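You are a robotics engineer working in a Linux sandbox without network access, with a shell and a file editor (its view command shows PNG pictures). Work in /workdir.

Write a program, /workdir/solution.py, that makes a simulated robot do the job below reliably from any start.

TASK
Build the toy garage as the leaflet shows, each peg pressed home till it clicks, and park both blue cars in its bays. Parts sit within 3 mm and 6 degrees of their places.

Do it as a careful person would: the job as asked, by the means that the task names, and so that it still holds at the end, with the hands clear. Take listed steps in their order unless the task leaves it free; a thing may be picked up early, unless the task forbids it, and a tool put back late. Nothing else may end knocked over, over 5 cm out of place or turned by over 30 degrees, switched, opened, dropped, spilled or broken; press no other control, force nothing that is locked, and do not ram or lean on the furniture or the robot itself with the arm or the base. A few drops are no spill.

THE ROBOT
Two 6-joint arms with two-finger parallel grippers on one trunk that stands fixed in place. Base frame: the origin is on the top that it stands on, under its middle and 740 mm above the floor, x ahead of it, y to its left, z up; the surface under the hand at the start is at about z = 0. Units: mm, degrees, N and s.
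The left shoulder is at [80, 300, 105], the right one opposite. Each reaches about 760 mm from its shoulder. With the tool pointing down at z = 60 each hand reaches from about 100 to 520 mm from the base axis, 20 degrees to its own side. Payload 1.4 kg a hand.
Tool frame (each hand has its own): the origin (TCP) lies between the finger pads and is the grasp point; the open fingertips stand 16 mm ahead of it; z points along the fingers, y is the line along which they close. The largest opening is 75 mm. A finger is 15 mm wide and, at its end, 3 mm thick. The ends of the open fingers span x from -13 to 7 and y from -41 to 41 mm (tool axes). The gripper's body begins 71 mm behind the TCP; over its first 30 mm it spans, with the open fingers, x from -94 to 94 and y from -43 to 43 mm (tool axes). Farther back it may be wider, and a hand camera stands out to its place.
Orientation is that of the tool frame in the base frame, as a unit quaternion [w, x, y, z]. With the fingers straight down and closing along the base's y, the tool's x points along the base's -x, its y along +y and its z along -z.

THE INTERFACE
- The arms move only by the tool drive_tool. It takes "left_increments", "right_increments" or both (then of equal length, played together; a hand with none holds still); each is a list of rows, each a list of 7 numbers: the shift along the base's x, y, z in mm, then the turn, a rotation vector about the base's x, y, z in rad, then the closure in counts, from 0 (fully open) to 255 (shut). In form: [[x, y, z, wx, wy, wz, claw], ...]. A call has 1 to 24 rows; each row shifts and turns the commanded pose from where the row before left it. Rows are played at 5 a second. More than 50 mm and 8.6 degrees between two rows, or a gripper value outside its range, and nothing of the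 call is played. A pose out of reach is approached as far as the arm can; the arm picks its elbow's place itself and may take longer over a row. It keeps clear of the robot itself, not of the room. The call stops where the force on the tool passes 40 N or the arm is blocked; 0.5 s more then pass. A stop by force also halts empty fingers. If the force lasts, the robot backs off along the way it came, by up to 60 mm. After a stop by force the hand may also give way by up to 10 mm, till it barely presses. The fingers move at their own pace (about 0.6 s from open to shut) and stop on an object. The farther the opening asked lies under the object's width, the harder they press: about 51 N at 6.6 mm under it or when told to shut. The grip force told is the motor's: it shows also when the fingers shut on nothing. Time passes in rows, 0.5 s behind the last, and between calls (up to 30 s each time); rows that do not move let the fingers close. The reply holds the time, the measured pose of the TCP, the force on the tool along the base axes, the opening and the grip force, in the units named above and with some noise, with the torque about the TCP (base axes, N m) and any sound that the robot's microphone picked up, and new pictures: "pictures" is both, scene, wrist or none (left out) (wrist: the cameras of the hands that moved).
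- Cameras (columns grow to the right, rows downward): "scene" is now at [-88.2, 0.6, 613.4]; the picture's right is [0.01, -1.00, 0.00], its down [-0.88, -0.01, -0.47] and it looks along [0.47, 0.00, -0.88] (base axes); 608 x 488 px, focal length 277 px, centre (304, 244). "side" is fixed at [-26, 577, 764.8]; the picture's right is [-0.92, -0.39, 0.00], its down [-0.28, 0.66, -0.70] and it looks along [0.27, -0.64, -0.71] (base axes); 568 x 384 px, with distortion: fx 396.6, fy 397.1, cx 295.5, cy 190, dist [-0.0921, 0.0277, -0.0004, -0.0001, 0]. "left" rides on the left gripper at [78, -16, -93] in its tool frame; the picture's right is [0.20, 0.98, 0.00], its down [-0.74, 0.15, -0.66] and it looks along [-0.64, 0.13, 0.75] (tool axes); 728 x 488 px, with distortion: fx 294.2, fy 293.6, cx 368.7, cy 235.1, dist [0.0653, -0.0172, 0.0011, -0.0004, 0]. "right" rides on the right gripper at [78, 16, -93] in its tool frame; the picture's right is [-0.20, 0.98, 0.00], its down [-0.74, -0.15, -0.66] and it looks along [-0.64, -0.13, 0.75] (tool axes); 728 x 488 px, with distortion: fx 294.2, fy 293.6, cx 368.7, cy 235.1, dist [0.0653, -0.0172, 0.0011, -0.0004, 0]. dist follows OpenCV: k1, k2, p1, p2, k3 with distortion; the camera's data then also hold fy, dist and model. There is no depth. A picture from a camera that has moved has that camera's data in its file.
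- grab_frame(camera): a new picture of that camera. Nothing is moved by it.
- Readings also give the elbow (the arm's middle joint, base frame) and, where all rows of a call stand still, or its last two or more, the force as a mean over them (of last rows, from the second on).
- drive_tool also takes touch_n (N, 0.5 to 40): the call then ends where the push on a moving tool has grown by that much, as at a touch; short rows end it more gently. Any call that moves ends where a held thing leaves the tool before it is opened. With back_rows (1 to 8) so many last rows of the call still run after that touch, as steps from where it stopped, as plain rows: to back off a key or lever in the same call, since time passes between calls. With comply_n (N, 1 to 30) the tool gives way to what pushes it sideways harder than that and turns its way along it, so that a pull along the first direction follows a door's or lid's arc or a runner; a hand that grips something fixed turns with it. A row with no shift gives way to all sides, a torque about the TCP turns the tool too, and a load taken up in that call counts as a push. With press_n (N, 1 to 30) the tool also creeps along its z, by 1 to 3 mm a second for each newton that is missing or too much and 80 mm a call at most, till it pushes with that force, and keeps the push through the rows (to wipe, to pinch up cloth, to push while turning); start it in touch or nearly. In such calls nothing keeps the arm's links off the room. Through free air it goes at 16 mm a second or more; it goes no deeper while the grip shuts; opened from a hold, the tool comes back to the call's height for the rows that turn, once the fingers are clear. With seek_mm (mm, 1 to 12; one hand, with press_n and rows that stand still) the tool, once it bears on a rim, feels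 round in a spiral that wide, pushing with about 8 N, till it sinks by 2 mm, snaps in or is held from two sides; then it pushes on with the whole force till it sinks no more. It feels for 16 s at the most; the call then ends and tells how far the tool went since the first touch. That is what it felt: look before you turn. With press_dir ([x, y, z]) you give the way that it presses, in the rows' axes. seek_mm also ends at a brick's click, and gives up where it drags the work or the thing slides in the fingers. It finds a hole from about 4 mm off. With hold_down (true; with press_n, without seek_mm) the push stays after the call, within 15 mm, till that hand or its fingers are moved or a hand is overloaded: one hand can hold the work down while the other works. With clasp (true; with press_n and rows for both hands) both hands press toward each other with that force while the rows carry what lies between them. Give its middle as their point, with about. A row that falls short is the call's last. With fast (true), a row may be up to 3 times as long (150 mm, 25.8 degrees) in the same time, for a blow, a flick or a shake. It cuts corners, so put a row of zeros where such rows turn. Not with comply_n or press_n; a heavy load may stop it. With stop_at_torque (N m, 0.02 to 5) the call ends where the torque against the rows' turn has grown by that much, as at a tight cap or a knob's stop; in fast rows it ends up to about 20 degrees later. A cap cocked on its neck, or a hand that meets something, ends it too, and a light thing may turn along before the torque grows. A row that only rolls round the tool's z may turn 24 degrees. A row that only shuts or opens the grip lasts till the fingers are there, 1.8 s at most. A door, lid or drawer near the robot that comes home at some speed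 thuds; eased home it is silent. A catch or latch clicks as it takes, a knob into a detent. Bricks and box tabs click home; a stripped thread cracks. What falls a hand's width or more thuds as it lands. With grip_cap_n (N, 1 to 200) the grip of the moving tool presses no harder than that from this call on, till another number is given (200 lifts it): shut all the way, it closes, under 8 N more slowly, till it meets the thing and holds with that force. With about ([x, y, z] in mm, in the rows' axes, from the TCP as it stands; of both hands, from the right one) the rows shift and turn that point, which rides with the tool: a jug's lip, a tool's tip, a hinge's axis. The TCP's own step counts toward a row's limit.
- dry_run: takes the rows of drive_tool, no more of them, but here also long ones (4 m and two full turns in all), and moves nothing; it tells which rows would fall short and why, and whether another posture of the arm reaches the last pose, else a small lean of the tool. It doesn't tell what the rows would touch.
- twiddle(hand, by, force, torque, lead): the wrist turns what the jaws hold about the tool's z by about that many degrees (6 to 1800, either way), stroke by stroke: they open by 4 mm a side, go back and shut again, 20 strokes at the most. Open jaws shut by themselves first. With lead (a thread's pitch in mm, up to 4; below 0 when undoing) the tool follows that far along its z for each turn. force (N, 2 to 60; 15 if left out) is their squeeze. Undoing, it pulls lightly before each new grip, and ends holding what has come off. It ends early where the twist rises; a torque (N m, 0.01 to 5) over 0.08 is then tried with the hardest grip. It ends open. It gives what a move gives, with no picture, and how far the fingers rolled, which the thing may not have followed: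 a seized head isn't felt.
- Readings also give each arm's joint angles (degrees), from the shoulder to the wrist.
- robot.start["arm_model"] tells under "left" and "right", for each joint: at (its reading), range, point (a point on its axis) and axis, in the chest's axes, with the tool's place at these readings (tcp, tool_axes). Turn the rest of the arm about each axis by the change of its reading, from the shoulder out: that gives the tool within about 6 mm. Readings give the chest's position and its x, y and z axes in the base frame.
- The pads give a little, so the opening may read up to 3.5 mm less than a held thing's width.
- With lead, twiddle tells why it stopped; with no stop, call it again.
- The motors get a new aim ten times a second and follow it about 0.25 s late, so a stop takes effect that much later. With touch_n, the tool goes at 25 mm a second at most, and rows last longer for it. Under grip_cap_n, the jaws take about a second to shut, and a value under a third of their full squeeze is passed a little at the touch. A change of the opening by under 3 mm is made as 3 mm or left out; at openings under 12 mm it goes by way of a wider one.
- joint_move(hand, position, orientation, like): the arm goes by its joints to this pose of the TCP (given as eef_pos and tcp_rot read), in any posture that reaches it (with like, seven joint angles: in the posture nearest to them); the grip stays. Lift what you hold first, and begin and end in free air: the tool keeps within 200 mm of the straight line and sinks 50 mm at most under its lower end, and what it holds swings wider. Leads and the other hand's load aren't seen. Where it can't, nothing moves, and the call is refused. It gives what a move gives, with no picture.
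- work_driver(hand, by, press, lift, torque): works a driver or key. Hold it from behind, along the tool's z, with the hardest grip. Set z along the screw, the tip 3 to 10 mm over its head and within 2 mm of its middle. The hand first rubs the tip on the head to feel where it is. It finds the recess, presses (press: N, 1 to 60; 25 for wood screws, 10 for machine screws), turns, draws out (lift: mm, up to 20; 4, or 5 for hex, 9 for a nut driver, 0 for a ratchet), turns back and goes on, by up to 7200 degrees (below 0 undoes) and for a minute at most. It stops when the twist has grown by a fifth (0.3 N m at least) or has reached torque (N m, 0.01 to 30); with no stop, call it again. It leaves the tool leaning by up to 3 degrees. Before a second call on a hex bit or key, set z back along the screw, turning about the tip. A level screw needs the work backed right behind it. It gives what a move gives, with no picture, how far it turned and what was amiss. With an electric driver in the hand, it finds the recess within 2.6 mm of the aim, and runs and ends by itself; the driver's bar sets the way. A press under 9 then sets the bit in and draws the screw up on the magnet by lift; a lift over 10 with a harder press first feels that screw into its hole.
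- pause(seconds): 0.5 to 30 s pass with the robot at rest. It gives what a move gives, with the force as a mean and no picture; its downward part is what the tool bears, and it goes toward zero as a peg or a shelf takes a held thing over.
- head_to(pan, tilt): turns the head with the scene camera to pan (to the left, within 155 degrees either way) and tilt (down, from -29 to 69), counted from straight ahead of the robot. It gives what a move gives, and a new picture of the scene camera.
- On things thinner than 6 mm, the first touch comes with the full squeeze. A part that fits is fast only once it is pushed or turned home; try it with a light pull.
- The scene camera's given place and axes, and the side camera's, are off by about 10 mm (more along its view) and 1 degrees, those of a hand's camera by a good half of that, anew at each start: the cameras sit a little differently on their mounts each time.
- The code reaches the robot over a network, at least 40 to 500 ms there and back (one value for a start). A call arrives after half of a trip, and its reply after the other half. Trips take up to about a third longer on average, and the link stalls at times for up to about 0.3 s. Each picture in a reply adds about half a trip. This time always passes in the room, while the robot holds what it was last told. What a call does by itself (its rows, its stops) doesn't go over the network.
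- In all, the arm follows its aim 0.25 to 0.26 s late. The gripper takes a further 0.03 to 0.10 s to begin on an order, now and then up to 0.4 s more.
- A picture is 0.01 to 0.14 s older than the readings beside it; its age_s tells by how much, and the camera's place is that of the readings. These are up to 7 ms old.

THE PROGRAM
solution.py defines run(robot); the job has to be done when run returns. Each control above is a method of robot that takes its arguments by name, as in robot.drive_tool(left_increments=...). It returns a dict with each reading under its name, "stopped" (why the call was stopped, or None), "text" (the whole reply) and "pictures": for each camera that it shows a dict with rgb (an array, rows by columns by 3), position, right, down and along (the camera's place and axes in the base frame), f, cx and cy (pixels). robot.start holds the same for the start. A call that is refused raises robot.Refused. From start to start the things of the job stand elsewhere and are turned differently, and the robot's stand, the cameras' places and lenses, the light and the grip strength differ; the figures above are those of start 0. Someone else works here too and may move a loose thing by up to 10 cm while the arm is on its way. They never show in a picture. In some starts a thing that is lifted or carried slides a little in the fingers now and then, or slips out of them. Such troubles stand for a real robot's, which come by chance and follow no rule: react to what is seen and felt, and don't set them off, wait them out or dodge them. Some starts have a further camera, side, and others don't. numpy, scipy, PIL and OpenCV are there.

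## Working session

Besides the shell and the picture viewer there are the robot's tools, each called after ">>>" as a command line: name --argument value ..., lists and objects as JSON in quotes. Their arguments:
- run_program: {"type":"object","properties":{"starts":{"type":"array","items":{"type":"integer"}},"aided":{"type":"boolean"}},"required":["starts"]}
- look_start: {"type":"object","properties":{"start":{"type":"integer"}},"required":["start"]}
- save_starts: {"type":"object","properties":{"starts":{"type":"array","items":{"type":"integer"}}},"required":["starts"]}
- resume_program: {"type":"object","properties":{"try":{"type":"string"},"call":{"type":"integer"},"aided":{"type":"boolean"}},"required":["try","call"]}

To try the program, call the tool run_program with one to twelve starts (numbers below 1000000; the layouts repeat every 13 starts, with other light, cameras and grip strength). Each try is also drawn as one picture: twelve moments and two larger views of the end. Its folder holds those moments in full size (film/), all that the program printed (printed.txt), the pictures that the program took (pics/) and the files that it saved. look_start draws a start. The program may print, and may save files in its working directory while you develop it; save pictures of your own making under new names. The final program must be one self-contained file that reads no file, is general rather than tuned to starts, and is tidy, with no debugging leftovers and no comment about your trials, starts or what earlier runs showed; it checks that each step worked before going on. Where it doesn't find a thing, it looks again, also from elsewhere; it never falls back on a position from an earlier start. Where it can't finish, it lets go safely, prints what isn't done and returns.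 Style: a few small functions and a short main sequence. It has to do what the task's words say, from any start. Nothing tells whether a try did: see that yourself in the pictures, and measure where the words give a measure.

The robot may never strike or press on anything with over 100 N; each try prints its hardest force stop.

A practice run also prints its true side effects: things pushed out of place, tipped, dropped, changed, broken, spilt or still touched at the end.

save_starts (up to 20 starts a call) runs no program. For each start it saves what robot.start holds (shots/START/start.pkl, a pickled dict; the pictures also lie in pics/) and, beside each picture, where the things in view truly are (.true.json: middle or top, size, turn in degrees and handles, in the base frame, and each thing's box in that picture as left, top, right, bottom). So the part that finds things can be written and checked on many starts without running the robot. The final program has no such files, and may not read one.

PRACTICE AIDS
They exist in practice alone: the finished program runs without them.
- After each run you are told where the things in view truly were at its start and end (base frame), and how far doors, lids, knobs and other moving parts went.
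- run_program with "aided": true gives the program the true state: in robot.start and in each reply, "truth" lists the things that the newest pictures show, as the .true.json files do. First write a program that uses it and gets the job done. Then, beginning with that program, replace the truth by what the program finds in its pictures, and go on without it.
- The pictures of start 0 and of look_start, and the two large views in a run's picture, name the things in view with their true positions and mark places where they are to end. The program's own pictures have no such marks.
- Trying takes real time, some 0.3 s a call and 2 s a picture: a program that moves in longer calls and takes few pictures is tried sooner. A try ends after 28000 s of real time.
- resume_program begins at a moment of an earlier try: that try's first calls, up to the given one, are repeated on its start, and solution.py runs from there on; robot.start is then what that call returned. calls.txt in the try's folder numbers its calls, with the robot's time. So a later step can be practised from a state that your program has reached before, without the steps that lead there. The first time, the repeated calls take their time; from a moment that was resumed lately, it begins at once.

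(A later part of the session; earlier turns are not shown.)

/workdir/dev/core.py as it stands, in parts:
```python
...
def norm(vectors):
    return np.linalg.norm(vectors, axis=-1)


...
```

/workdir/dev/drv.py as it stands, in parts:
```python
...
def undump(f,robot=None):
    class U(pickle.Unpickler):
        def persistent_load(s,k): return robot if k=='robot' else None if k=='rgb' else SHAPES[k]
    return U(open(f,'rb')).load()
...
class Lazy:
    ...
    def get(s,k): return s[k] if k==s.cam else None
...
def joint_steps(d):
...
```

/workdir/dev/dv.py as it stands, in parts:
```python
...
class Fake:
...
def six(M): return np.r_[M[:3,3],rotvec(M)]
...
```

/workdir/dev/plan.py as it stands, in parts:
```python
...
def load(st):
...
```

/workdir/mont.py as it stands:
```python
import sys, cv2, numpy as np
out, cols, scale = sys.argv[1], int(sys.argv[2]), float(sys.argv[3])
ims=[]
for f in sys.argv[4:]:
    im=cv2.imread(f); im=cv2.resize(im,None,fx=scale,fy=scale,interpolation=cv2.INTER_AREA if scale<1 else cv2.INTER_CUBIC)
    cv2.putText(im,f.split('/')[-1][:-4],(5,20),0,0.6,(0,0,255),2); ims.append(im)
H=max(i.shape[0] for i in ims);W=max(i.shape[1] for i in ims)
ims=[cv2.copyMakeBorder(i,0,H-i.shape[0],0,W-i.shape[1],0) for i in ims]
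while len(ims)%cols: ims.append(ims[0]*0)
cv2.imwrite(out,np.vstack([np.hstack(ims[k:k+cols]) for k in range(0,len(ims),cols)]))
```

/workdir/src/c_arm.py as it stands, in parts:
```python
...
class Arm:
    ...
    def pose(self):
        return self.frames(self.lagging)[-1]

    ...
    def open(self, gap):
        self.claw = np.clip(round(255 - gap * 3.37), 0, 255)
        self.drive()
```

```bash
cd /workdir; grep -v "^ \|^==\|^pick\|^seat\|^hand over" runs/022_start11/out.txt | cut -c1-200; echo; grep -n "missed" -B25 -A6 runs/022_start11/out.txt | cut -c1-220
```

```text
a pump is not where it was
the right hand has missed
a pillar is not where it was
the pillar does not go home
the pillar does not go home
a pillar is not where it was
a ramp is not where it was
a ramp is not where it was
a ramp is not where it was
a ramp is not where it was
a ramp is not where it was
a ramp is not where it was
a ramp is not where it was
a ramp is not where it was
a ramp is not where it was
Giving up: a ramp is not where it was. Not in place: ramp, sign, lamp, lamp, car, car, railing, railing
cpu 133.038911526 1454

21-    [111] look right [0 0 0 0 0 0]  slid [-0.25 -0.34  1.49 -0.1   3.6   0.48]
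22-      truth-mine (base frame) [ 1.41 -0.38  0.37] yaw 67.0 tilt 89
23-  direct right [inf inf]
24-  via 10.995708921271696 13.9119420026996
25-hand over 378 [17.99  3.68 91.66 62.05 12.71 83.02]
26-      track pump 141 [0.93 0.91 0.59]
27-    [115] look right [0 0 0 0 0 0]  slid [ 0.57 -0.21  0.75 -0.01  1.41  0.23]
28-      truth-mine (base frame) [-0.55 -0.96 -0.08] yaw -61.0 tilt 101
29-    [120] look left [ 1.77 -0.54 -0.89  0.37  0.53 -0.27] pump:0.96/101
30-    [123] look left [-0.82 -0.61  0.94  0.31  0.26 -0.05] pump:0.90/104
31-  at grasp [-0.87 -0.23 -0.95 -0.18 -0.32  0.11] [-0.5  2.2  0. ]
32-  gap 21.1 22 [-1.4  2.9  0.4]
33-      track pump 97 [0.93 0.93 0.95]
34-    [131] look left [0 0 0 0 0 0]  slid [ 3.87 -0.42 -2.12 -0.31 -2.34  0.42]
35-      truth-mine (base frame) [-1.43 -1.88  1.84] yaw -61.0 tilt 102
36-  direct left [inf inf]
37-  via 5.813657015476112 7.723887974182673
38-hand over 3 [-30.39   9.88 132.91 -62.09 -38.37 -68.37]
39-      track pump 98 [0.78 0.72 0.73]
40-    [136] look left [0 0 0 0 0 0]  slid [ 3.89 -0.31 -1.66  0.   -2.68  0.3 ]
41-      truth-mine (base frame) [-1.76 -1.93 -0.23] yaw -75.0 tilt 89
42-    [140] look right [-0.95  1.01  2.16  1.47  0.61 -1.26] pump:0.97/76
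43-    [143] look right [ 3.48 -8.89 -6.65 -0.89 -0.16  1.24] pump:0.95/106
44-  at grasp [-6.33  4.47 -6.75 -1.21 -2.36  0.06] [  4.1 -21.6   1.8]
45-  gap 0.0 16 [  4.3 -21.4   0.6]
46:the right hand has missed
47-== checkpoint 157 pump cpu 55 clock 347.4
48-  direct left [inf inf]
49-  via 6.121230695458397 8.171636080723673
50-hand over 2 [-37.14  -0.54 140.2  -47.8  -53.72 -90.03]
51-      track pump 88 [0.69 0.71 0.49]
52-    [160] look left [0 0 0 0 0 0]  slid [ 3.25 -0.19 -1.6   0.13 -1.28 -0.05]
```

```bash
cd /workdir; sed -n 1,22p runs/022_start11/out.txt | cut -c1-200; echo ...; sed -n '47,$p' runs/022_start11/out.txt | grep -v "truth-mine\|  press\|track" | sed -n '1,150p' | cut -c1-170
```

```text
  search [ 140.   -588.71   15.  ] 1 {'car': 1} 0
  search [  52.31 -583.98   11.05] 1 {'car': 1} 1
  tray [ 358.68   85.75   -0.      0.02    0.01 -179.92] [0.76 0.81 0.76 0.81]
  tray [ 358.89 -512.74   -0.     -0.04   -0.    179.79] [0.75 0.75 0.81 0.81 0.66 0.52 0.71 0.58]
== checkpoint 82 pump cpu 31 clock 190.7
pick pump [ 369.28 -542.83   13.03] right 309 [ 0.17  0.2  -0.97]
      track pump 90 [0.01 0.01 0.01]
    [86] look right [ 0.27 -0.66  0.66 -0.18  0.38  0.05] pillar:1.00/116 pillar:1.00/50 sign:1.00/15 railing:0.92/151 pump:0.01/106 lamp:1.00/121 tray:0.92/39
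a pump is not where it was
  search [ 380.   -548.71   15.  ] 1 {'pump': 1} 0
  search [ 340.   -468.71   15.  ] 1 {'pump': 1} 0
== checkpoint 94 pump cpu 50 clock 236.9
pick pump [ 301.59 -550.64   12.39] right 308 [ 0.02  0.01 -1.  ]
      track pump 84 [1. 1. 1.]
    [100] look right [-0.72  0.27  1.87 -0.07  0.13  0.02] car:0.84/141 sign:0.90/71 railing:0.88/175 tray:0.86/56 pump:1.00/98
      track pump 165 [0.88 0.88 0.91]
    [103] look right [ 0.83  0.3  -0.2  -0.15  0.19 -0.04] car:0.75/106 sign:0.97/74 railing:0.95/150 tray:0.79/42 pump:0.88/115
  at grasp [-0.01  0.45 -0.67  0.05  0.09 -0.06] [0.3 0.  0.7]
  gap 21.8 23 [ 0.2 -0.2  2.8]
      track pump 118 [0.8  0.88 0.88]
    [111] look right [0 0 0 0 0 0]  slid [-0.25 -0.34  1.49 -0.1   3.6   0.48]
      truth-mine (base frame) [ 1.41 -0.38  0.37] yaw 67.0 tilt 89
...
== checkpoint 157 pump cpu 55 clock 347.4
  direct left [inf inf]
  via 6.121230695458397 8.171636080723673
hand over 2 [-37.14  -0.54 140.2  -47.8  -53.72 -90.03]
    [160] look left [0 0 0 0 0 0]  slid [ 3.25 -0.19 -1.6   0.13 -1.28 -0.05]
    [164] look right [-0.45  0.11 -0.52  0.18  0.2  -0.45] pump:0.96/26
    [167] look right [-1.86 -1.54  4.94 -0.07  0.49  0.5 ] pump:0.96/26
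  at grasp [-0.47 -0.58 -0.43  0.1   0.27  0.3 ] [ 0.5 -0.7  1.6]
  gap 14.6 16 [-0.6 -1.7  1.5]
    [177] look right [0 0 0 0 0 0]  slid [-3.46 -0.28  3.76  0.86  0.54  0.38]
  direct right [0.91 1.49]
seat right [-0.05 -0.25 -0.97] [  -1.64    0.2    38.4     0.38 -165.53   -1.31]
    [183] look right [-0.64 -0.44  0.1   0.12 -0.19  0.02] base:0.92/181 slid [-2.75 -0.01  2.48  0.77  0.32  0.03]
  off [-2.96 -0.6  32.04] [ 2.05 -0.31 -0.62]
    [186] look right [ 0.22  0.1   0.05 -0.13  0.06 -0.03] base:0.89/181 slid [-2.67  0.02  2.35  0.83  0.12  0.02]
  off [ 0.19  1.53 11.31] [ 0.71 -0.05 -0.41]
  aimed [0. 0.] [ 0.84  0.98 11.7 ] [0.59 0.08 0.33]
  pecked [-0.51  0.11  2.94] [ 0.6 -0.6  0.6]
  down [-0.19  0.32  1.98] [1.1 1.8 2.6]
    [198] right  {'heard': 'snap'}
== checkpoint 203 pump cpu 57 clock 417.7
pick pump [ 266.73 -368.31    7.81] right 615 [ 0.03 -0.02 -1.  ]
    [207] look right [ 0.2   0.3   0.36 -0.37  0.21 -0.07] base:0.70/123 railing:0.95/74 pump:0.94/133 tray:0.83/30
    [210] look right [-0.35 -0.29 -0.13 -0.05 -0.02 -0.03] base:0.74/72 railing:0.90/63 pump:0.90/133 tray:0.88/25
  at grasp [-0.63 -0.7  -0.59 -0.04 -0.   -0.23] [0.3 0.9 0.3]
  gap 44.2 45 [0.4 1.4 3.2]
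    [216] look right [0 0 0 0 0 0]  slid [ 0.18 -0.19 -0.2  -0.28 -0.13  0.35]
  direct right [inf inf]
  via 12.89757172425292 15.553479062599278
hand over 450 [ 63.86 -17.23 143.01 -20.77  -5.81  46.48]
    [221] look right [0 0 0 0 0 0]  slid [ 0.43 -0.17 -0.36 -0.21 -0.23  0.43]
    [225] look left [ 0.99 -1.89  0.15 -0.62 -1.78  1.87] pump:0.95/37
    [228] look left [ 1.31 -0.69 -2.08 -0.21  0.39 -0.27] pump:0.83/23
  at grasp [-0.19 -0.12  0.18 -0.38  0.5  -0.59] [ 1.1 -0.4 -1.4]
  gap 26.2 27 [0.3 1.2 0.6]
    [236] look left [0 0 0 0 0 0]  slid [ 0.58  0.26 -0.67  0.71 -1.79  0.43]
  direct left [inf inf]
  via 7.395833485477735 9.322828139466159
hand over 94 [-24.6   12.49 100.84  15.25 -58.46  11.58]
    [241] look left [0 0 0 0 0 0]  slid [ 0.63  0.3  -1.08  0.53 -1.48  0.17]
    [245] look right [-0.4  -0.23  4.37  0.19  0.06 -0.34] pump:0.84/45
    [248] look right [ 0.2   0.37 -0.58  0.17  0.08 -0.01] pump:0.93/45
  at grasp [-0.11  0.89 -0.46  0.12  0.11  0.82] [-1.1  0.1  0.7]
  gap 15.1 16 [-0.7  0.1  0.8]
    [257] look right [0 0 0 0 0 0]  slid [-0.43  0.06  0.97  0.24 -0.67 -1.06]
  direct right [0.62 0.51]
seat right [-0.03 -0.25 -0.97] [ -3.51  -0.06  42.46   1.48 165.67   0.55]
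    [264] look right [ 0.91  0.87 -0.34 -0.06  0.2   0.04] base:0.91/149 pump:1.00/25 slid [-0.58 -0.07  1.17 -0.27 -0.59 -0.68]
  off [ 5.15  0.04 38.15] [ 0.7  -1.06 -0.2 ]
    [267] look right [-0.1  -0.43  0.12  0.2   0.   -0.04] base:0.91/145 pump:0.79/62 slid [-0.75 -0.1   1.47 -0.02 -0.3  -0.51]
  off [ 2.87  0.37 11.7 ] [ 0.39 -0.23 -0.52]
  aimed [0. 0.] [ 1.22  0.61 11.79] [0.49 0.07 0.63]
  pecked [-1.07  0.24  2.43] [-0.1  0.  -0.3]
  down [0.54 0.13 1.66] [ 1.1 -0.3  2.7]
    [275] right  {'heard': 'snap'}
== checkpoint 279 pillar cpu 63 clock 546.2
pick pillar [ 473.19 -425.     46.63] right 284 [ 0.01 -0.   -1.  ]
    [285] look right [ 0.24 -1.34 -1.25  0.17  0.29 -0.08] pillar:0.93/75 pillar:0.83/24 railing:0.95/120 lamp:0.94/100 tray:0.94/33
    [288] look right [-0.59  0.56  1.25 -0.32  0.   -0.25] pillar:0.84/116 pillar:1.00/26 railing:0.99/120 lamp:0.98/118 tray:0.95/22
  at grasp [-0.55  0.07  1.14  0.46 -0.06 -0.12] [-0.4  0.4 -0.4]
  gap 17.3 18 [-0.5  0.7  0.1]
    [297] look right [0 0 0 0 0 0]  slid [ 0.34  0.13 -1.38 -1.33 -0.54  0.15]
  direct right [0.72  inf 1.28 0.6 ]
seat right [-0.01 -0.02 -1.  ] [   0.33   -0.16   55.62    0.24 -179.45    2.09]
    [300] look right [-0.92  0.46  0.44  0.01  0.19  0.04] base:0.92/160 pump:1.00/20 pump:1.00/2 slid [-0.29 -0.03 -0.81 -1.18 -0.06  0.09]
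  off [ 3.25 -1.13 35.92] [-0.1   1.31 -0.38]
    [303] look right [ 0.23  0.02 -0.21  0.02  0.28  0.02] base:0.94/159 pump:0.81/90 pump:0.92/49 slid [-0.47 -0.06 -0.56 -1.08  0.39 -0.01]
  off [-0.23 -0.18 11.37] [-0.63  1.43 -0.  ]
  aimed [-0.  0.] [ 1.34  0.33 13.76] [-0.43  1.07  0.44]
  pecked [-1.06  0.18  3.18] [-1.6 -0.2 -0.4]
  down [0.49 0.19 1.39] [2.2 0.2 1. ]
    [313] right  {'heard': 'snap'}
== checkpoint 318 pillar cpu 64 clock 606.8
pick pillar [ 472.78 -542.24   45.86] right 234 [ 0.02 -0.26 -0.97]
    [322] look right [ 0.    3.42 -1.56  1.23 -0.11  0.09] pillar:0.99/84 pillar:1.00/116 pillar:1.00/35 lamp:0.95/75 tray:0.81/43
    [325] look right [ 2.03  1.08  1.2   0.47 -0.04 -0.35] pillar:0.95/21 pillar:0.47/56 pillar:0.33/39 lamp:0.71/92 tray:0.49/35
  at grasp [ -8.93   4.39 -17.83  -4.16  -3.62   1.11] [ 5.6 -2.4  9.2]
  gap 0.0 18 [0.1 0.8 0.4]
a pillar is not where it was
  search [ 460.   -548.71   15.  ] 1 {'pillar': 1} 0
  search [ 502.65 -585.09    8.74] 1 {'pillar': 1} 2
== checkpoint 347 pillar cpu 66 clock 649.6
pick pillar [ 473.31 -482.93   45.8 ] right 232 [ 0.5   0.01 -0.87]
    [352] look right [ 0.3   1.32 -0.12  0.33  1.36  0.26] pillar:0.19/118 pillar:0.97/62 lamp:0.99/75 lamp:1.00/37 tray:0.76/29 pillar:0.98/97
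    [355] look right [-0.79 -1.02 -0.89  0.16 -0.19  0.3 ] pillar:0.20/100 pillar:0.98/56 lamp:0.98/46 tray:0.73/26 pillar:0.95/82
  at grasp [ 1.81  1.08  0.88  0.35  0.27 -0.55] [ 1.2 -0.4  0.1]
  gap 17.3 18 [ 0.  -1.5  0. ]
    [365] look right [0 0 0 0 0 0]  slid [-1.25  0.16 -1.99  0.55 -0.31 -0.27]
  direct right [14.89  0.95   inf   inf]
seat right [ 0.06  0.49 -0.87] [ -0.13   1.6   54.25 110.49 110.25 -28.65]
    [368] look right [ 0.91 -0.8   0.62 -0.34  0.27  0.18] base:0.93/171 pillar:0.64/11 pump:0.78/152 pump:0.97/62 slid [ 0.86  0.19 -0.19  2.01 -7.09  0.19]
  off [-0.86 -0.75 31.22] [ 6.21 -1.63 -1.57]
    [371] look right [-0.37  0.17  0.35 -0.03 -0.07  0.04] base:0.85/189 pillar:0.69/26 pump:0.84/152 pump:0.92/118 slid [ 0.69  0.2  -0.14  1.37 -6.26 -0.3 ]
  off [ 0.65 -0.91 13.48] [-0.81  0.29  0.77]
  aimed [ 0. -0.] [ 0.31 -0.36 12.2 ] [-0.65  0.42  1.22]
  pecked [-2.14  0.09  5.91] [-0.9  0.5  1.7]
  down [-0.6  -0.32  6.19] [ 1.5 -0.8  2.5]
    [387] look right [ 0.08 -0.23  0.56  0.08 -0.01 -0.03] base:0.81/199 pillar:0.74/27 pump:0.80/152 pump:0.97/59 slid [ 0.48  0.12  0.03  1.07 -6.06 -0.02]
  off [-7.99  1.49 13.05] [-0.21  0.79 -0.1 ]
  aimed [0.4  0.71] [ 1.93  0.02 14.96] [-0.11  0.44 -0.79]
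  pecked [-0.87  0.77  5.21] [-2.3 -0.3  2.2]
  down [-0.27  0.66  5.25] [1.1 0.3 4. ]
    [406] look right [ 0.05  0.25  0.01 -0.16 -0.01  0.06] base:0.82/186 pillar:0.48/23 pump:0.81/152 pump:0.93/107 slid [ 0.49  0.09  0.04  0.91 -6.06 -0.09]
  off [-0.07  0.69 15.51] [ 0.21 -0.32  0.01]
  aimed [0.76 2.58] [ 1.67  1.9  12.74] [ 0.39  0.64 -1.06]
  pecked [-0.51  2.67  5.07] [-1.1  0.1  2.1]
  down [0.17 1.5  5.06] [0.2 1.5 3.4]
    [425] look right [ 0.16 -0.1  -0.1   0.11  0.11 -0.06] base:0.85/182 pillar:0.70/23 pump:0.77/152 pump:0.89/117 slid [ 0.48  0.07  0.02  0.81 -6.04 -0.02]
  off [ 0.77  2.41 15.47] [ 0.35 -0.23  0.1 ]
  aimed [0.76 2.58] [ 2.29  2.1  12.98] [ 0.38  0.09 -0.85]
  pecked [1.22 2.32 4.87] [-1.2  0.   1.9]
  down [1.33 1.41 4.83] [1.6 0.7 5. ]
    [443] look right [-0.22  0.15  0.05 -0.02 -0.09  0.03] base:0.85/182 pillar:0.52/23 pump:0.79/152 pump:0.93/103 slid [ 0.41  0.05 -0.07  0.64 -5.89 -0.02]
  off [ 0.12  2.68 14.34] [ 0.46 -0.35 -0.11]
  aimed [0.76 2.58] [ 1.48  2.66 12.45] [ 0.57 -0.23 -0.14]
  pecked [0.45 2.69 4.93] [-0.7  0.6  2.7]
  down [1.09 1.89 4.9 ] [-0.3  1.   6.3]
    [457] look right [-0.06 -0.   -0.01  0.03  0.08 -0.01] base:0.83/182 pillar:0.65/23 pump:0.80/152 pump:0.93/98 slid [ 0.39  0.06 -0.08  0.67 -5.85  0.1 ]
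  off [-0.66  2.96 14.61] [ 0.54 -0.31 -0.12]
  aimed [0.76 2.58] [ 2.11  2.35 13.23] [ 0.57  0.08 -1.37]
  pecked [0.68 2.19 5.13] [-1.9  0.4  2. ]
  down [1.34 1.9  4.86] [0.2 0.6 4.9]
    [474] look right [ 0.03  0.14  0.03 -0.09 -0.02  0.03] base:0.86/180 pillar:0.67/18 pump:0.82/152 pump:0.93/111 slid [ 0.28  0.02 -0.11  0.85 -6.06  0.11]
  off [ 1.9   2.6  16.74] [ 0.7  -0.92 -0.18]
  aimed [0.76 2.58] [ 2.14  2.54 12.48] [ 0.89  0.14 -1.6 ]
  pecked [1.   2.73 5.16] [-2.2  1.1  2.6]
  down [1.52 2.17 4.99] [ 0.  -1.5  5. ]
    [491] look right [ 0.   -0.12 -0.06  0.03 -0.03  0.04] base:0.87/178 pillar:0.53/17 pump:0.78/152 pump:0.89/114 slid [ 0.39  0.05 -0.11  0.81 -5.93  0.12]
  off [ 2.78  2.12 15.53] [ 0.56 -0.94 -0.42]
  aimed [0.76 2.58] [ 2.82  1.72 13.41] [ 0.48 -1.23 -0.98]
  pecked [0.69 2.07 5.08] [-1.2  0.3  0.6]
  down [1.07 1.66 5.09] [ 0.3 -0.6  4.2]
the pillar does not go home
== checkpoint 510 pillar cpu 70 clock 879.5
  direct right [4.09 0.82  inf 1.03]
seat right [ 0.04  0.41 -0.91] [ -0.04   1.1   56.66 113.37 114.03 -23.48]
    [511] look right [ 0.12  0.03 -0.28 -0.01  0.07 -0.04] base:1.00/164 pillar:0.70/10 pump:0.77/152 pump:0.99/88 slid [ 0.28  0.01 -0.07  0.76 -6.32 -0.17]
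  off [ 1.84  2.4  42.41] [ 0.95 -0.74 -0.05]
    [514] look right [-0.53  0.18 -0.03 -0.03 -0.12  0.06] base:0.87/178 pillar:0.90/29 pump:0.82/152 pump:0.92/117 slid [ 0.33 -0.   -0.05  0.75 -5.83  0.05]
  off [ 5.09 -1.37 13.82] [-0.59 -0.97 -0.61]
  aimed [ 0. -0.] [ 0.48 -0.55 12.87] [-0.34  0.07  0.08]
  pecked [-1.99 -0.13  5.68] [-1.5  0.4  3.5]
  down [-0.95 -0.46  5.83] [0.9 0.5 5. ]
    [532] look right [ 0.48 -0.12  0.27  0.06  0.12 -0.07] base:0.85/186 pillar:0.85/20 pump:0.80/152 pump:0.95/84 slid [ 0.42  0.06 -0.23  0.71 -5.94  0.14]
  off [-1.4  -0.49 17.15] [ 0.37 -0.04 -0.46]
  aimed [0.21 0.55] [ 0.91  0.77 12.32] [1.05 0.22 0.52]
  pecked [1.35 0.73 5.38] [-0.6  0.7  2.9]
  down [1.84 0.35 5.23] [ 0.7 -0.6  5.2]
    [549] look right [-0.21  0.29 -0.02 -0.1  -0.02  0.07] base:0.83/180 pillar:0.65/20 pump:0.78/152 pump:0.99/71 slid [ 0.52  0.07 -0.33  0.78 -6.09  0.18]
  off [ 0.4   1.25 15.42] [ 0.86 -1.05 -1.13]
```

```bash
cd /workdir; python mont.py tmp/m.jpg 2 1 runs/022_start11/v0140.jpg runs/022_start11/v0143.jpg; cat dev/dv.py
```

```text
import os; os.environ['OMP_NUM_THREADS']='1'; os.environ['OPENBLAS_NUM_THREADS']='1'
import pickle, time, json, sys
from core import *
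import core
cv2.setNumThreads(1)
np.set_printoptions(precision=2, suppress=True, linewidth=190)
def save(f,im): cv2.imwrite(f if '/' in f else '/workdir/tmp/'+f,np.ascontiguousarray(im[:,:,::-1]))
def grid(ims,c):
    H=max(i.shape[0] for i in ims);W=max(i.shape[1] for i in ims)
    ims=[cv2.copyMakeBorder(i,0,H-i.shape[0]+2,0,W-i.shape[1]+2,0) for i in ims]
    while len(ims)%c: ims.append(ims[0]*0)
    return np.vstack([np.hstack(ims[k:k+c]) for k in range(0,len(ims),c)])
def draw(v,parts,k=1,mask=True):
    im=v.rgb.copy()
    if mask: m=v.free<110; im[m]=im[m]//2+np.array([40,0,40],np.uint8)
    im=cv2.resize(im,None,fx=k,fy=k,interpolation=cv2.INTER_CUBIC)
    for p in parts:
        pts,al,col,out=visible_edges(v,p,parts)
        for u,o in zip(v.pixel(pts),out): cv2.circle(im,tuple(np.round((u+.5)*k-.5).astype(int)),int(k>1.5),(0,255,255) if o==1 else (255,0,255) if o>.2 else (255,255,0),-1)
    return im
class Fake:
    def __init__(s,r): s.start=r
KINDS={'garage base':BASE,'parking deck':DECK,'mini coupe':CAR,'fuel pump':PUMP,'pillar':PILLAR,'garage ramp':RAMP,'lamp post':LAMP,'parking sign':SIGN,'railing':RAIL}
def truth_part(t,sg=1):
    S=KINDS[t['name']]; return Part(S,shift(*t['centre'])@turn(Z,t['yaw'])@turn(X,sg*t['tilt'])@shift(*-S.centre))
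def six(M): return np.r_[M[:3,3],rotvec(M)]
class Spy:
    """Wraps the robot; logs each call."""
    def __init__(s,robot,keep=True):
        s.r=robot; s.start=robot.start; s.Refused=robot.Refused; s.log=[('start',{},robot.start)]; s.keep=keep; s.n=0; s.truth=robot.start.get('truth'); s.last=robot.start
    def __getattr__(s,name):
        f=getattr(s.r,name)
        def g(**k):
            r=f(**k); s.n+=1
            if name=='dry_run': s.log.append((name,{},dict(text=r['text'],pictures={}))); return r
            s.last=r
            if r.get('truth'): s.truth=r['truth']
            s.log.append((name,k,r if s.keep else dict(r,pictures={c:dict(p,rgb=None) for c,p in r['pictures'].items()}))); return r
        return g
class Replay:
    def __init__(s,log): s.log=log; s.k=0; s.start=log[0][2]
    def __getattr__(s,name):
        def g(**k):
            s.k+=1; assert s.log[s.k][0]==name,(s.k,name,s.log[s.k][0]); return s.log[s.k][2]
        return g
import glob
def truth_of(s): return json.load(open(glob.glob(f'/workdir/shots/{s%13}/pics/*scene*true.json')[0]))['things']
def rebuild(log):
    bench=Bench(Fake(log[0][2])); views=[]
    for name,k,r in log[1:]:
        if name=='drive_tool':
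            for a in bench.arms:
                if a.name+'_increments' in k: a.take(r)
        if k.get('pictures'):
            a=bench.arms['right_increments' in k]; views.append(bench.view(a,a.picture))
        if name=='grab_frame':
            a=bench.arms[k['camera']=='right']; views.append(bench.view(a,r['pictures'][a.name]))
    return bench,views
def compare(parts,T,show=True):
    "rigidly aligned (planar) errors against truth"
    pr=[]
    for p in parts:
        c=[t for t in T if KINDS[t['name']] is p.shape]; t=min(c,key=lambda t:norm(p.centre-t['centre'])); pr.append((p,t))
    A=np.array([p.centre for p,t in pr]); B=np.array([t['centre'] for p,t in pr]); ok=norm(A-B)<35
    a,b=A[ok,:2]-A[ok,:2].mean(0),B[ok,:2]-B[ok,:2].mean(0); ang=np.degrees(np.arctan2((a[:,0]*b[:,1]-a[:,1]*b[:,0]).sum(),(a*b).sum()))
    M=shift(*B[ok,:2].mean(0))@turn(Z,ang)@shift(*-A[ok,:2].mean(0))
    out=[]
    for p,t in pr:
        e=apply(M,p.centre)-t['centre']; d=min(distance_between(p.shape,M@p.pose,truth_part(t,sg).pose[None])[0] for sg in (1,-1))
        out.append((p,e,d))
        if show: print('  ',p.shape.name,np.round(e,1),round(d,1),np.round(getattr(p,'quality',0),2))
    return out,M
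```

View /workdir/tmp/m.jpg

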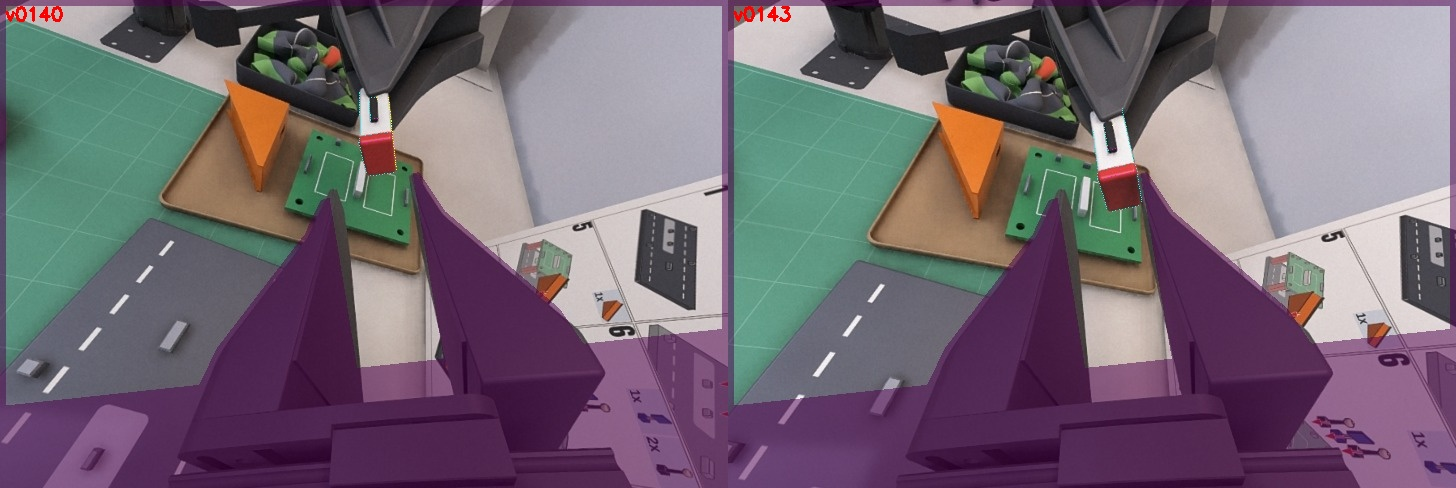

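```bash
cd /workdir/dev; cat > q1.py <<'E'
from drv import *
d=sys.argv[1]; a,b=map(int,sys.argv[2:4])
log=pickle.load(open(f'../runs/{d}/log.pkl','rb'))
for n in range(a,b):
    name,k,r=log[n]
    if name=='dry_run': continue
    arm='left' if 'left_increments' in k else 'right'
    odd={k:v for k,v in r.items() if k not in log[0][2] and 'joints allow' not in k and 'mean force' not in k and k not in('truth',)}
    print(n,arm,len(k.get(arm+'_increments',[])),'L',r['left_eef_pos'],r['left_ft_force'],r['left_gripper_width'],'R',r['right_eef_pos'],r['right_ft_force'],r['right_gripper_width'],odd or '')
    if len(sys.argv)>4: print('    ',r[arm+'_joint angles'],r[arm+'_elbow'])
E
python q1.py 022_start11 136 150 v; python q1.py 022_start11 320 334 v; cd ..; python mont.py tmp/m.jpg 2 1 runs/022_start11/v0322.jpg runs/022_start11/v0325.jpg runs/022_start11/v0368.jpg runs/022_start11/v0491.jpg
```

```text
136 left 1 L [372.7, -40.4, 220.2] [-0.3, -0.5, -0.9] 21.1 R [221.3, -490.2, 325.3] [0.4, 0.8, 1.5] 35.8 
     [30.6, 9.6, 0.0, 132.6, -61.0, 52.1, 67.8] [114.9, 267.9, 365.0]
137 right 1 L [372.7, -40.3, 220.2] [0.2, 0.4, -0.3] 21.1 R [221.4, -490.2, 325.2] [0.0, 0.7, 0.5] 28.8 
     [-50.1, -34.8, 0.0, 98.8, 56.0, 89.6, 0.3] [-24.0, -199.9, 322.1]
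139 right 24 L [372.8, -40.2, 220.3] [0.1, 0.5, 0.4] 21.1 R [364.9, -126.9, 229.9] [-0.4, -0.6, 0.3] 28.8 
     [0.8, 16.7, 0.0, 96.2, 72.5, 17.1, 49.0] [156.1, -299.1, 357.8]
140 right 1 L [372.8, -40.2, 220.3] [-0.8, -0.5, -0.4] 21.1 R [364.9, -126.9, 229.9] [-0.3, 0.7, -0.8] 28.8 
     [0.8, 16.7, 0.0, 96.2, 72.5, 17.1, 49.0] [156.1, -299.1, 357.8]
142 right 6 L [378.1, -36.6, 220.1] [1.3, 2.3, 0.4] 21.1 R [368.7, -92.0, 222.2] [1.4, -3.9, -0.3] 28.8 
     [6.5, 9.0, 0.0, 109.9, 38.0, 17.1, 80.8] [121.2, -292.8, 366.1]
143 right 1 L [378.2, -36.5, 220.1] [0.4, 2.3, -0.1] 21.1 R [368.9, -91.9, 222.3] [1.3, -3.9, 0.6] 28.8 
     [6.5, 9.0, 0.0, 109.9, 37.9, 17.1, 81.0] [121.2, -292.8, 366.1]
145 right 5 L [384.5, -31.8, 220.9] [0.5, 6.2, -0.2] 21.1 R [377.7, -86.4, 222.6] [-2.6, -4.4, -0.1] 28.8 
     [7.3, 11.9, 0.0, 106.4, 38.9, 16.8, 79.3] [134.0, -291.0, 363.0]
146 right 5 L [384.5, -31.7, 221.0] [-0.7, 8.0, -0.8] 21.1 R [377.3, -85.5, 222.7] [0.0, -8.1, -0.8] 28.8 
     [7.4, 11.9, 0.0, 106.4, 38.9, 16.9, 79.4] [134.2, -290.1, 362.9]
148 right 5 L [390.2, -26.5, 221.3] [0.6, 10.7, -0.6] 21.1 R [384.3, -78.4, 223.5] [2.5, -11.3, 0.3] 28.8 
     [8.4, 10.1, 0.0, 110.3, 26.6, 17.7, 90.1] [126.1, -289.8, 365.1]
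149 right 5 L [390.7, -22.4, 217.3] [-2.6, 16.8, -1.7] 21.1 R [383.8, -73.2, 219.4] [3.3, -17.6, 0.8] 29.0 
     [9.3, 10.2, 0.0, 110.2, 26.7, 19.4, 90.0] [126.1, -289.0, 364.9]
321 right 18 L [222.0, 492.4, 325.1] [-0.4, -0.3, -0.9] 40.1 R [460.6, -516.7, 124.3] [-1.8, 1.4, -0.9] 30.0 
     [-27.7, 43.3, 0.0, 43.8, 84.0, 104.1, 54.5] [238.0, -392.8, 296.9]
322 right 1 L [221.9, 492.4, 325.1] [-0.1, 0.1, 0.0] 40.1 R [460.7, -516.7, 124.3] [-1.8, 0.6, -1.1] 30.0 
     [-27.7, 43.3, 0.0, 43.7, 84.0, 104.1, 54.5] [238.0, -392.8, 296.9]
324 right 7 L [221.9, 492.4, 325.1] [0.5, 0.2, 0.0] 40.1 R [473.0, -526.9, 84.8] [2.1, 0.3, 5.2] 30.2 
     [-28.8, 41.4, 0.0, 56.5, 70.1, 102.1, 54.3] [230.0, -393.9, 303.1]
325 right 1 L [221.9, 492.4, 325.1] [0.6, -0.6, 0.0] 40.1 R [474.8, -528.0, 84.3] [2.4, -0.5, 4.2] 30.2 
     [-28.8, 41.4, 0.0, 56.7, 69.5, 102.0, 54.3] [230.0, -393.9, 303.1]
327 right 5 L [221.9, 492.4, 325.1] [-0.9, 0.2, -0.1] 40.1 R [463.5, -540.3, 88.8] [-3.2, 2.5, 1.0] 30.0 
     [-30.9, 43.6, 0.0, 51.6, 73.8, 101.1, 49.4] [234.1, -404.0, 296.1]
329 right 5 L [221.8, 492.4, 325.1] [-0.4, 0.1, -0.3] 40.1 R [468.8, -538.0, 87.8] [-1.4, 1.6, 0.8] 30.2 
     [-30.8, 46.1, 0.0, 47.5, 76.1, 99.2, 47.8] [241.0, -408.0, 287.9]
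331 right 5 L [221.8, 492.4, 325.1] [-0.2, -0.2, -0.7] 40.1 R [485.3, -546.6, 79.3] [-2.0, 0.8, 3.0] 30.2 
     [-30.6, 53.0, 0.0, 37.1, 79.3, 99.8, 47.7] [258.9, -416.8, 264.1]
333 right 5 L [221.8, 492.4, 325.1] [0.0, -0.4, 0.1] 40.1 R [481.8, -547.0, 79.3] [5.3, -1.9, 6.1] 30.5 
     [-30.7, 51.5, 0.0, 39.6, 78.2, 100.2, 47.7] [255.0, -415.9, 269.1]
```

View /workdir/tmp/m.jpg

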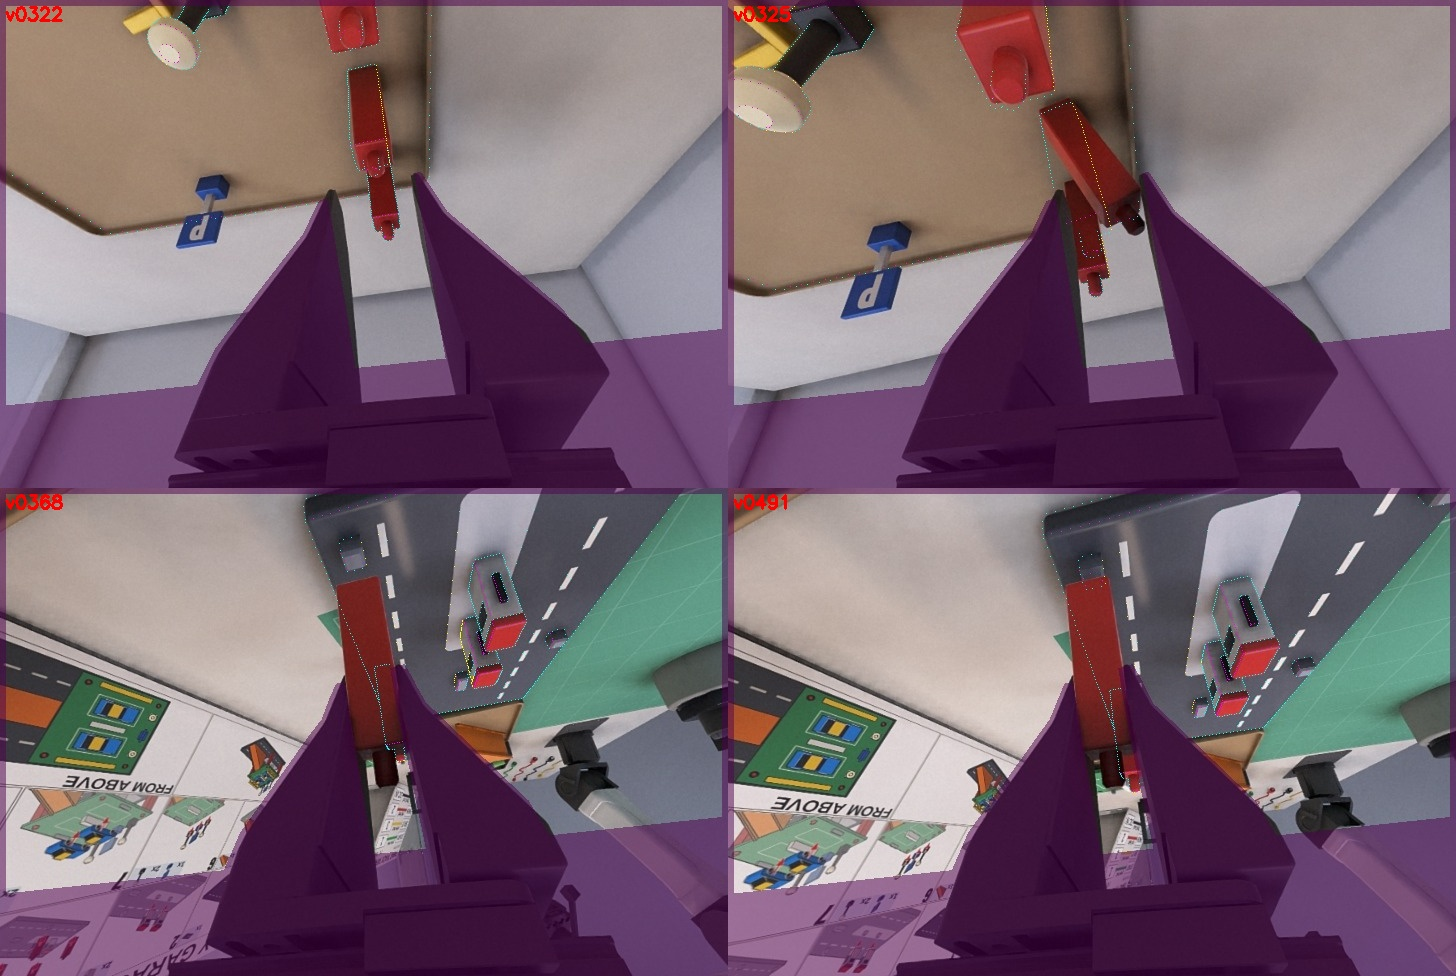

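```bash
cd /workdir/dev; cat > q2.py <<'E'
from drv import *
d='../runs/022_start11'
for n in (322,325):
    bench,name,rough,marks=undump(f'{d}/s{n:04d}.pkl',Fake(None)); arm=bench.arms[name=='right']
    part=min([p for p in bench.parts if p.shape is PILLAR],key=lambda p:norm(p.centre-[472.78,-542.24,45.86]))
    g=GRASPS[PILLAR].poses[234]
    print(n,six(inv(part.pose@g)@arm.pose),arm.q,arm.aim,arm.sag,arm.friction, six(g))
for n,a,aims,q0,q1,r in joint_steps(d):
    if n in (321,324,327,142): print(n,q0,'\n',aims,'\n',q1)
E
python q2.py; cd ..; sed -n '47,$p' runs/022_start11/out.txt | grep "truth-mine\|look" | sed -n '30,60p' | cut -c1-170
```

```text
322 [ -0.14  -2.17 -67.03  -1.21  -0.09  -0.78] [-27.68  43.34  43.75  83.96 -14.08  54.47] [-27.56  44.24  43.23  83.66 -14.49  55.18] [ 0.    0.01 -0.22 -0.19 -0.05 -0.15] [0.43 1.01 0.89 0.64 0.57 0.66] [  0.     0.78  56.9  119.27 119.27 -15.7 ]
325 [ -1.93  15.35 -27.92  -3.98  -0.45   0.38] [-28.83  41.44  56.57  69.52 -12.03  54.31] [-29.63  42.9   57.89  71.1  -13.17  54.1 ] [ 0.    0.01 -0.22 -0.19 -0.05 -0.15] [0.43 1.01 0.89 0.64 0.57 0.66] [  0.     0.78  56.9  119.27 119.27 -15.7 ]
142 [ 0.82 16.62 96.29 72.42 72.93 49.03] 
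 [[  1.    17.28  95.72  72.88  73.99  49.7 ]
 [  2.92  13.54  99.97  63.45  74.01  57.61]
 [  4.51  11.46 103.5   54.64  74.16  65.84]
 [  6.1    9.53 107.04  45.58  72.78  74.14]
 [  7.7    7.89 110.47  36.54  72.42  82.25]
 [  7.7    7.89 110.47  36.54  72.42  82.25]
 [  7.7    7.89 110.47  36.54  72.42  82.25]] 
 [  6.5    9.01 109.88  38.03  72.88  80.77]
321 [18.68 13.07 88.87 78.33 -2.53 22.  ] 
 [[ 18.92  13.96  87.78  78.56  -2.56  22.37]
 [ 18.53   6.07  88.65  78.14  -2.59  21.88]
 [ 18.53   0.07  88.65  78.14  -2.59  21.88]
 [ 16.32   2.89  86.32  78.69  -3.37  23.65]
 [ 14.11   5.7   83.98  79.24  -4.15  25.42]
 [ 10.27   9.29  80.19  79.7   -5.14  28.19]
 [  6.43  12.89  76.41  80.16  -6.13  30.97]
 [  2.58  16.49  72.62  80.62  -7.12  33.74]
 [ -1.26  20.08  68.84  81.08  -8.12  36.52]
 [ -5.1   23.68  65.05  81.54  -9.11  39.29]
 [ -8.94  27.27  61.27  82.01 -10.1   42.07]
 [-12.78  30.87  57.48  82.47 -11.09  44.84]
 [-16.62  34.46  53.7   82.93 -12.08  47.62]
 [-20.46  38.06  49.91  83.39 -13.07  50.39]
 [-24.3   41.66  46.13  83.85 -14.07  53.17]
 [-28.14  45.25  42.34  84.31 -15.06  55.94]
 [-27.56  44.24  43.23  83.66 -14.49  55.18]
 [-27.56  44.24  43.23  83.66 -14.49  55.18]
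 [-27.56  44.24  43.23  83.66 -14.49  55.18]] 
 [-27.69  43.4   43.66  84.05 -14.08  54.46]
324 [-27.68  43.34  43.75  83.96 -14.08  54.47] 
 [[-27.56  44.24  43.23  83.66 -14.49  55.18]
 [-28.43  41.7   47.83  80.4  -13.49  54.04]
 [-28.73  41.28  50.79  77.87 -13.41  54.05]
 [-29.03  41.04  53.42  75.49 -13.33  54.07]
 [-29.33  40.95  55.77  73.24 -13.25  54.08]
 [-29.63  42.9   57.89  71.1  -13.17  54.1 ]
 [-29.63  42.9   57.89  71.1  -13.17  54.1 ]
 [-29.63  42.9   57.89  71.1  -13.17  54.1 ]] 
 [-28.8   41.38  56.51  70.09 -12.1   54.37]
327 [-28.83  41.44  56.57  69.52 -12.03  54.31] 
 [[-29.63  42.9   57.89  71.1  -13.17  54.1 ]
 [-29.63  42.9   55.47  71.1  -11.51  53.5 ]
 [-31.15  45.13  51.64  74.61 -10.73  48.44]
 [-31.15  45.13  51.64  74.61 -10.73  48.44]
 [-31.15  45.13  51.64  74.61 -10.73  48.44]
 [-31.15  45.13  51.64  74.61 -10.73  48.44]] 
 [-30.88  43.47  51.9   73.61 -11.06  49.4 ]
      truth-mine (base frame) [-0.04 -0.06 -0.2 ] yaw -1.0 tilt 1
    [285] look right [ 0.24 -1.34 -1.25  0.17  0.29 -0.08] pillar:0.93/75 pillar:0.83/24 railing:0.95/120 lamp:0.94/100 tray:0.94/33
    [288] look right [-0.59  0.56  1.25 -0.32  0.   -0.25] pillar:0.84/116 pillar:1.00/26 railing:0.99/120 lamp:0.98/118 tray:0.95/22
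    [297] look right [0 0 0 0 0 0]  slid [ 0.34  0.13 -1.38 -1.33 -0.54  0.15]
      truth-mine (base frame) [ 0.87 -0.22 -2.77] yaw -172.0 tilt 1
    [300] look right [-0.92  0.46  0.44  0.01  0.19  0.04] base:0.92/160 pump:1.00/20 pump:1.00/2 slid [-0.29 -0.03 -0.81 -1.18 -0.06  0.09]
      truth-mine (base frame) [-0.54  0.45  0.09] yaw 90.0 tilt 2
    [303] look right [ 0.23  0.02 -0.21  0.02  0.28  0.02] base:0.94/159 pump:0.81/90 pump:0.92/49 slid [-0.47 -0.06 -0.56 -1.08  0.39 -0.01]
      truth-mine (base frame) [-0.82  0.02 -0.35] yaw 90.0 tilt 1
    [322] look right [ 0.    3.42 -1.56  1.23 -0.11  0.09] pillar:0.99/84 pillar:1.00/116 pillar:1.00/35 lamp:0.95/75 tray:0.81/43
    [325] look right [ 2.03  1.08  1.2   0.47 -0.04 -0.35] pillar:0.95/21 pillar:0.47/56 pillar:0.33/39 lamp:0.71/92 tray:0.49/35
    [352] look right [ 0.3   1.32 -0.12  0.33  1.36  0.26] pillar:0.19/118 pillar:0.97/62 lamp:0.99/75 lamp:1.00/37 tray:0.76/29 pillar:0.98/97
    [355] look right [-0.79 -1.02 -0.89  0.16 -0.19  0.3 ] pillar:0.20/100 pillar:0.98/56 lamp:0.98/46 tray:0.73/26 pillar:0.95/82
    [365] look right [0 0 0 0 0 0]  slid [-1.25  0.16 -1.99  0.55 -0.31 -0.27]
      truth-mine (base frame) [ 1.22 -0.59 -2.23] yaw -172.0 tilt 2
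    [368] look right [ 0.91 -0.8   0.62 -0.34  0.27  0.18] base:0.93/171 pillar:0.64/11 pump:0.78/152 pump:0.97/62 slid [ 0.86  0.19 -0.19  2.01 -7.09  0.19]
      truth-mine (base frame) [-0.73  1.2   4.04] yaw -91.0 tilt 0
    [371] look right [-0.37  0.17  0.35 -0.03 -0.07  0.04] base:0.85/189 pillar:0.69/26 pump:0.84/152 pump:0.92/118 slid [ 0.69  0.2  -0.14  1.37 -6.26 -0.3 ]
      truth-mine (base frame) [-0.42  0.16  4.52] yaw -89.0 tilt 6
    [387] look right [ 0.08 -0.23  0.56  0.08 -0.01 -0.03] base:0.81/199 pillar:0.74/27 pump:0.80/152 pump:0.97/59 slid [ 0.48  0.12  0.03  1.07 -6.06 -0.02]
      truth-mine (base frame) [-0.47  0.88  4.95] yaw -90.0 tilt 6
    [406] look right [ 0.05  0.25  0.01 -0.16 -0.01  0.06] base:0.82/186 pillar:0.48/23 pump:0.81/152 pump:0.93/107 slid [ 0.49  0.09  0.04  0.91 -6.06 -0.09]
      truth-mine (base frame) [-0.27  0.03  4.49] yaw -90.0 tilt 5
    [425] look right [ 0.16 -0.1  -0.1   0.11  0.11 -0.06] base:0.85/182 pillar:0.70/23 pump:0.77/152 pump:0.89/117 slid [ 0.48  0.07  0.02  0.81 -6.04 -0.02]
      truth-mine (base frame) [-0.88 -0.16  4.53] yaw -90.0 tilt 5
    [443] look right [-0.22  0.15  0.05 -0.02 -0.09  0.03] base:0.85/182 pillar:0.52/23 pump:0.79/152 pump:0.93/103 slid [ 0.41  0.05 -0.07  0.64 -5.89 -0.02]
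      truth-mine (base frame) [-1.09  0.07  4.67] yaw -90.0 tilt 4
    [457] look right [-0.06 -0.   -0.01  0.03  0.08 -0.01] base:0.83/182 pillar:0.65/23 pump:0.80/152 pump:0.93/98 slid [ 0.39  0.06 -0.08  0.67 -5.85  0.1 ]
      truth-mine (base frame) [-1.34  0.29  4.39] yaw -90.0 tilt 4
    [474] look right [ 0.03  0.14  0.03 -0.09 -0.02  0.03] base:0.86/180 pillar:0.67/18 pump:0.82/152 pump:0.93/111 slid [ 0.28  0.02 -0.11  0.85 -6.06  0.11]
      truth-mine (base frame) [-0.9   0.48  4.27] yaw -90.0 tilt 4
```

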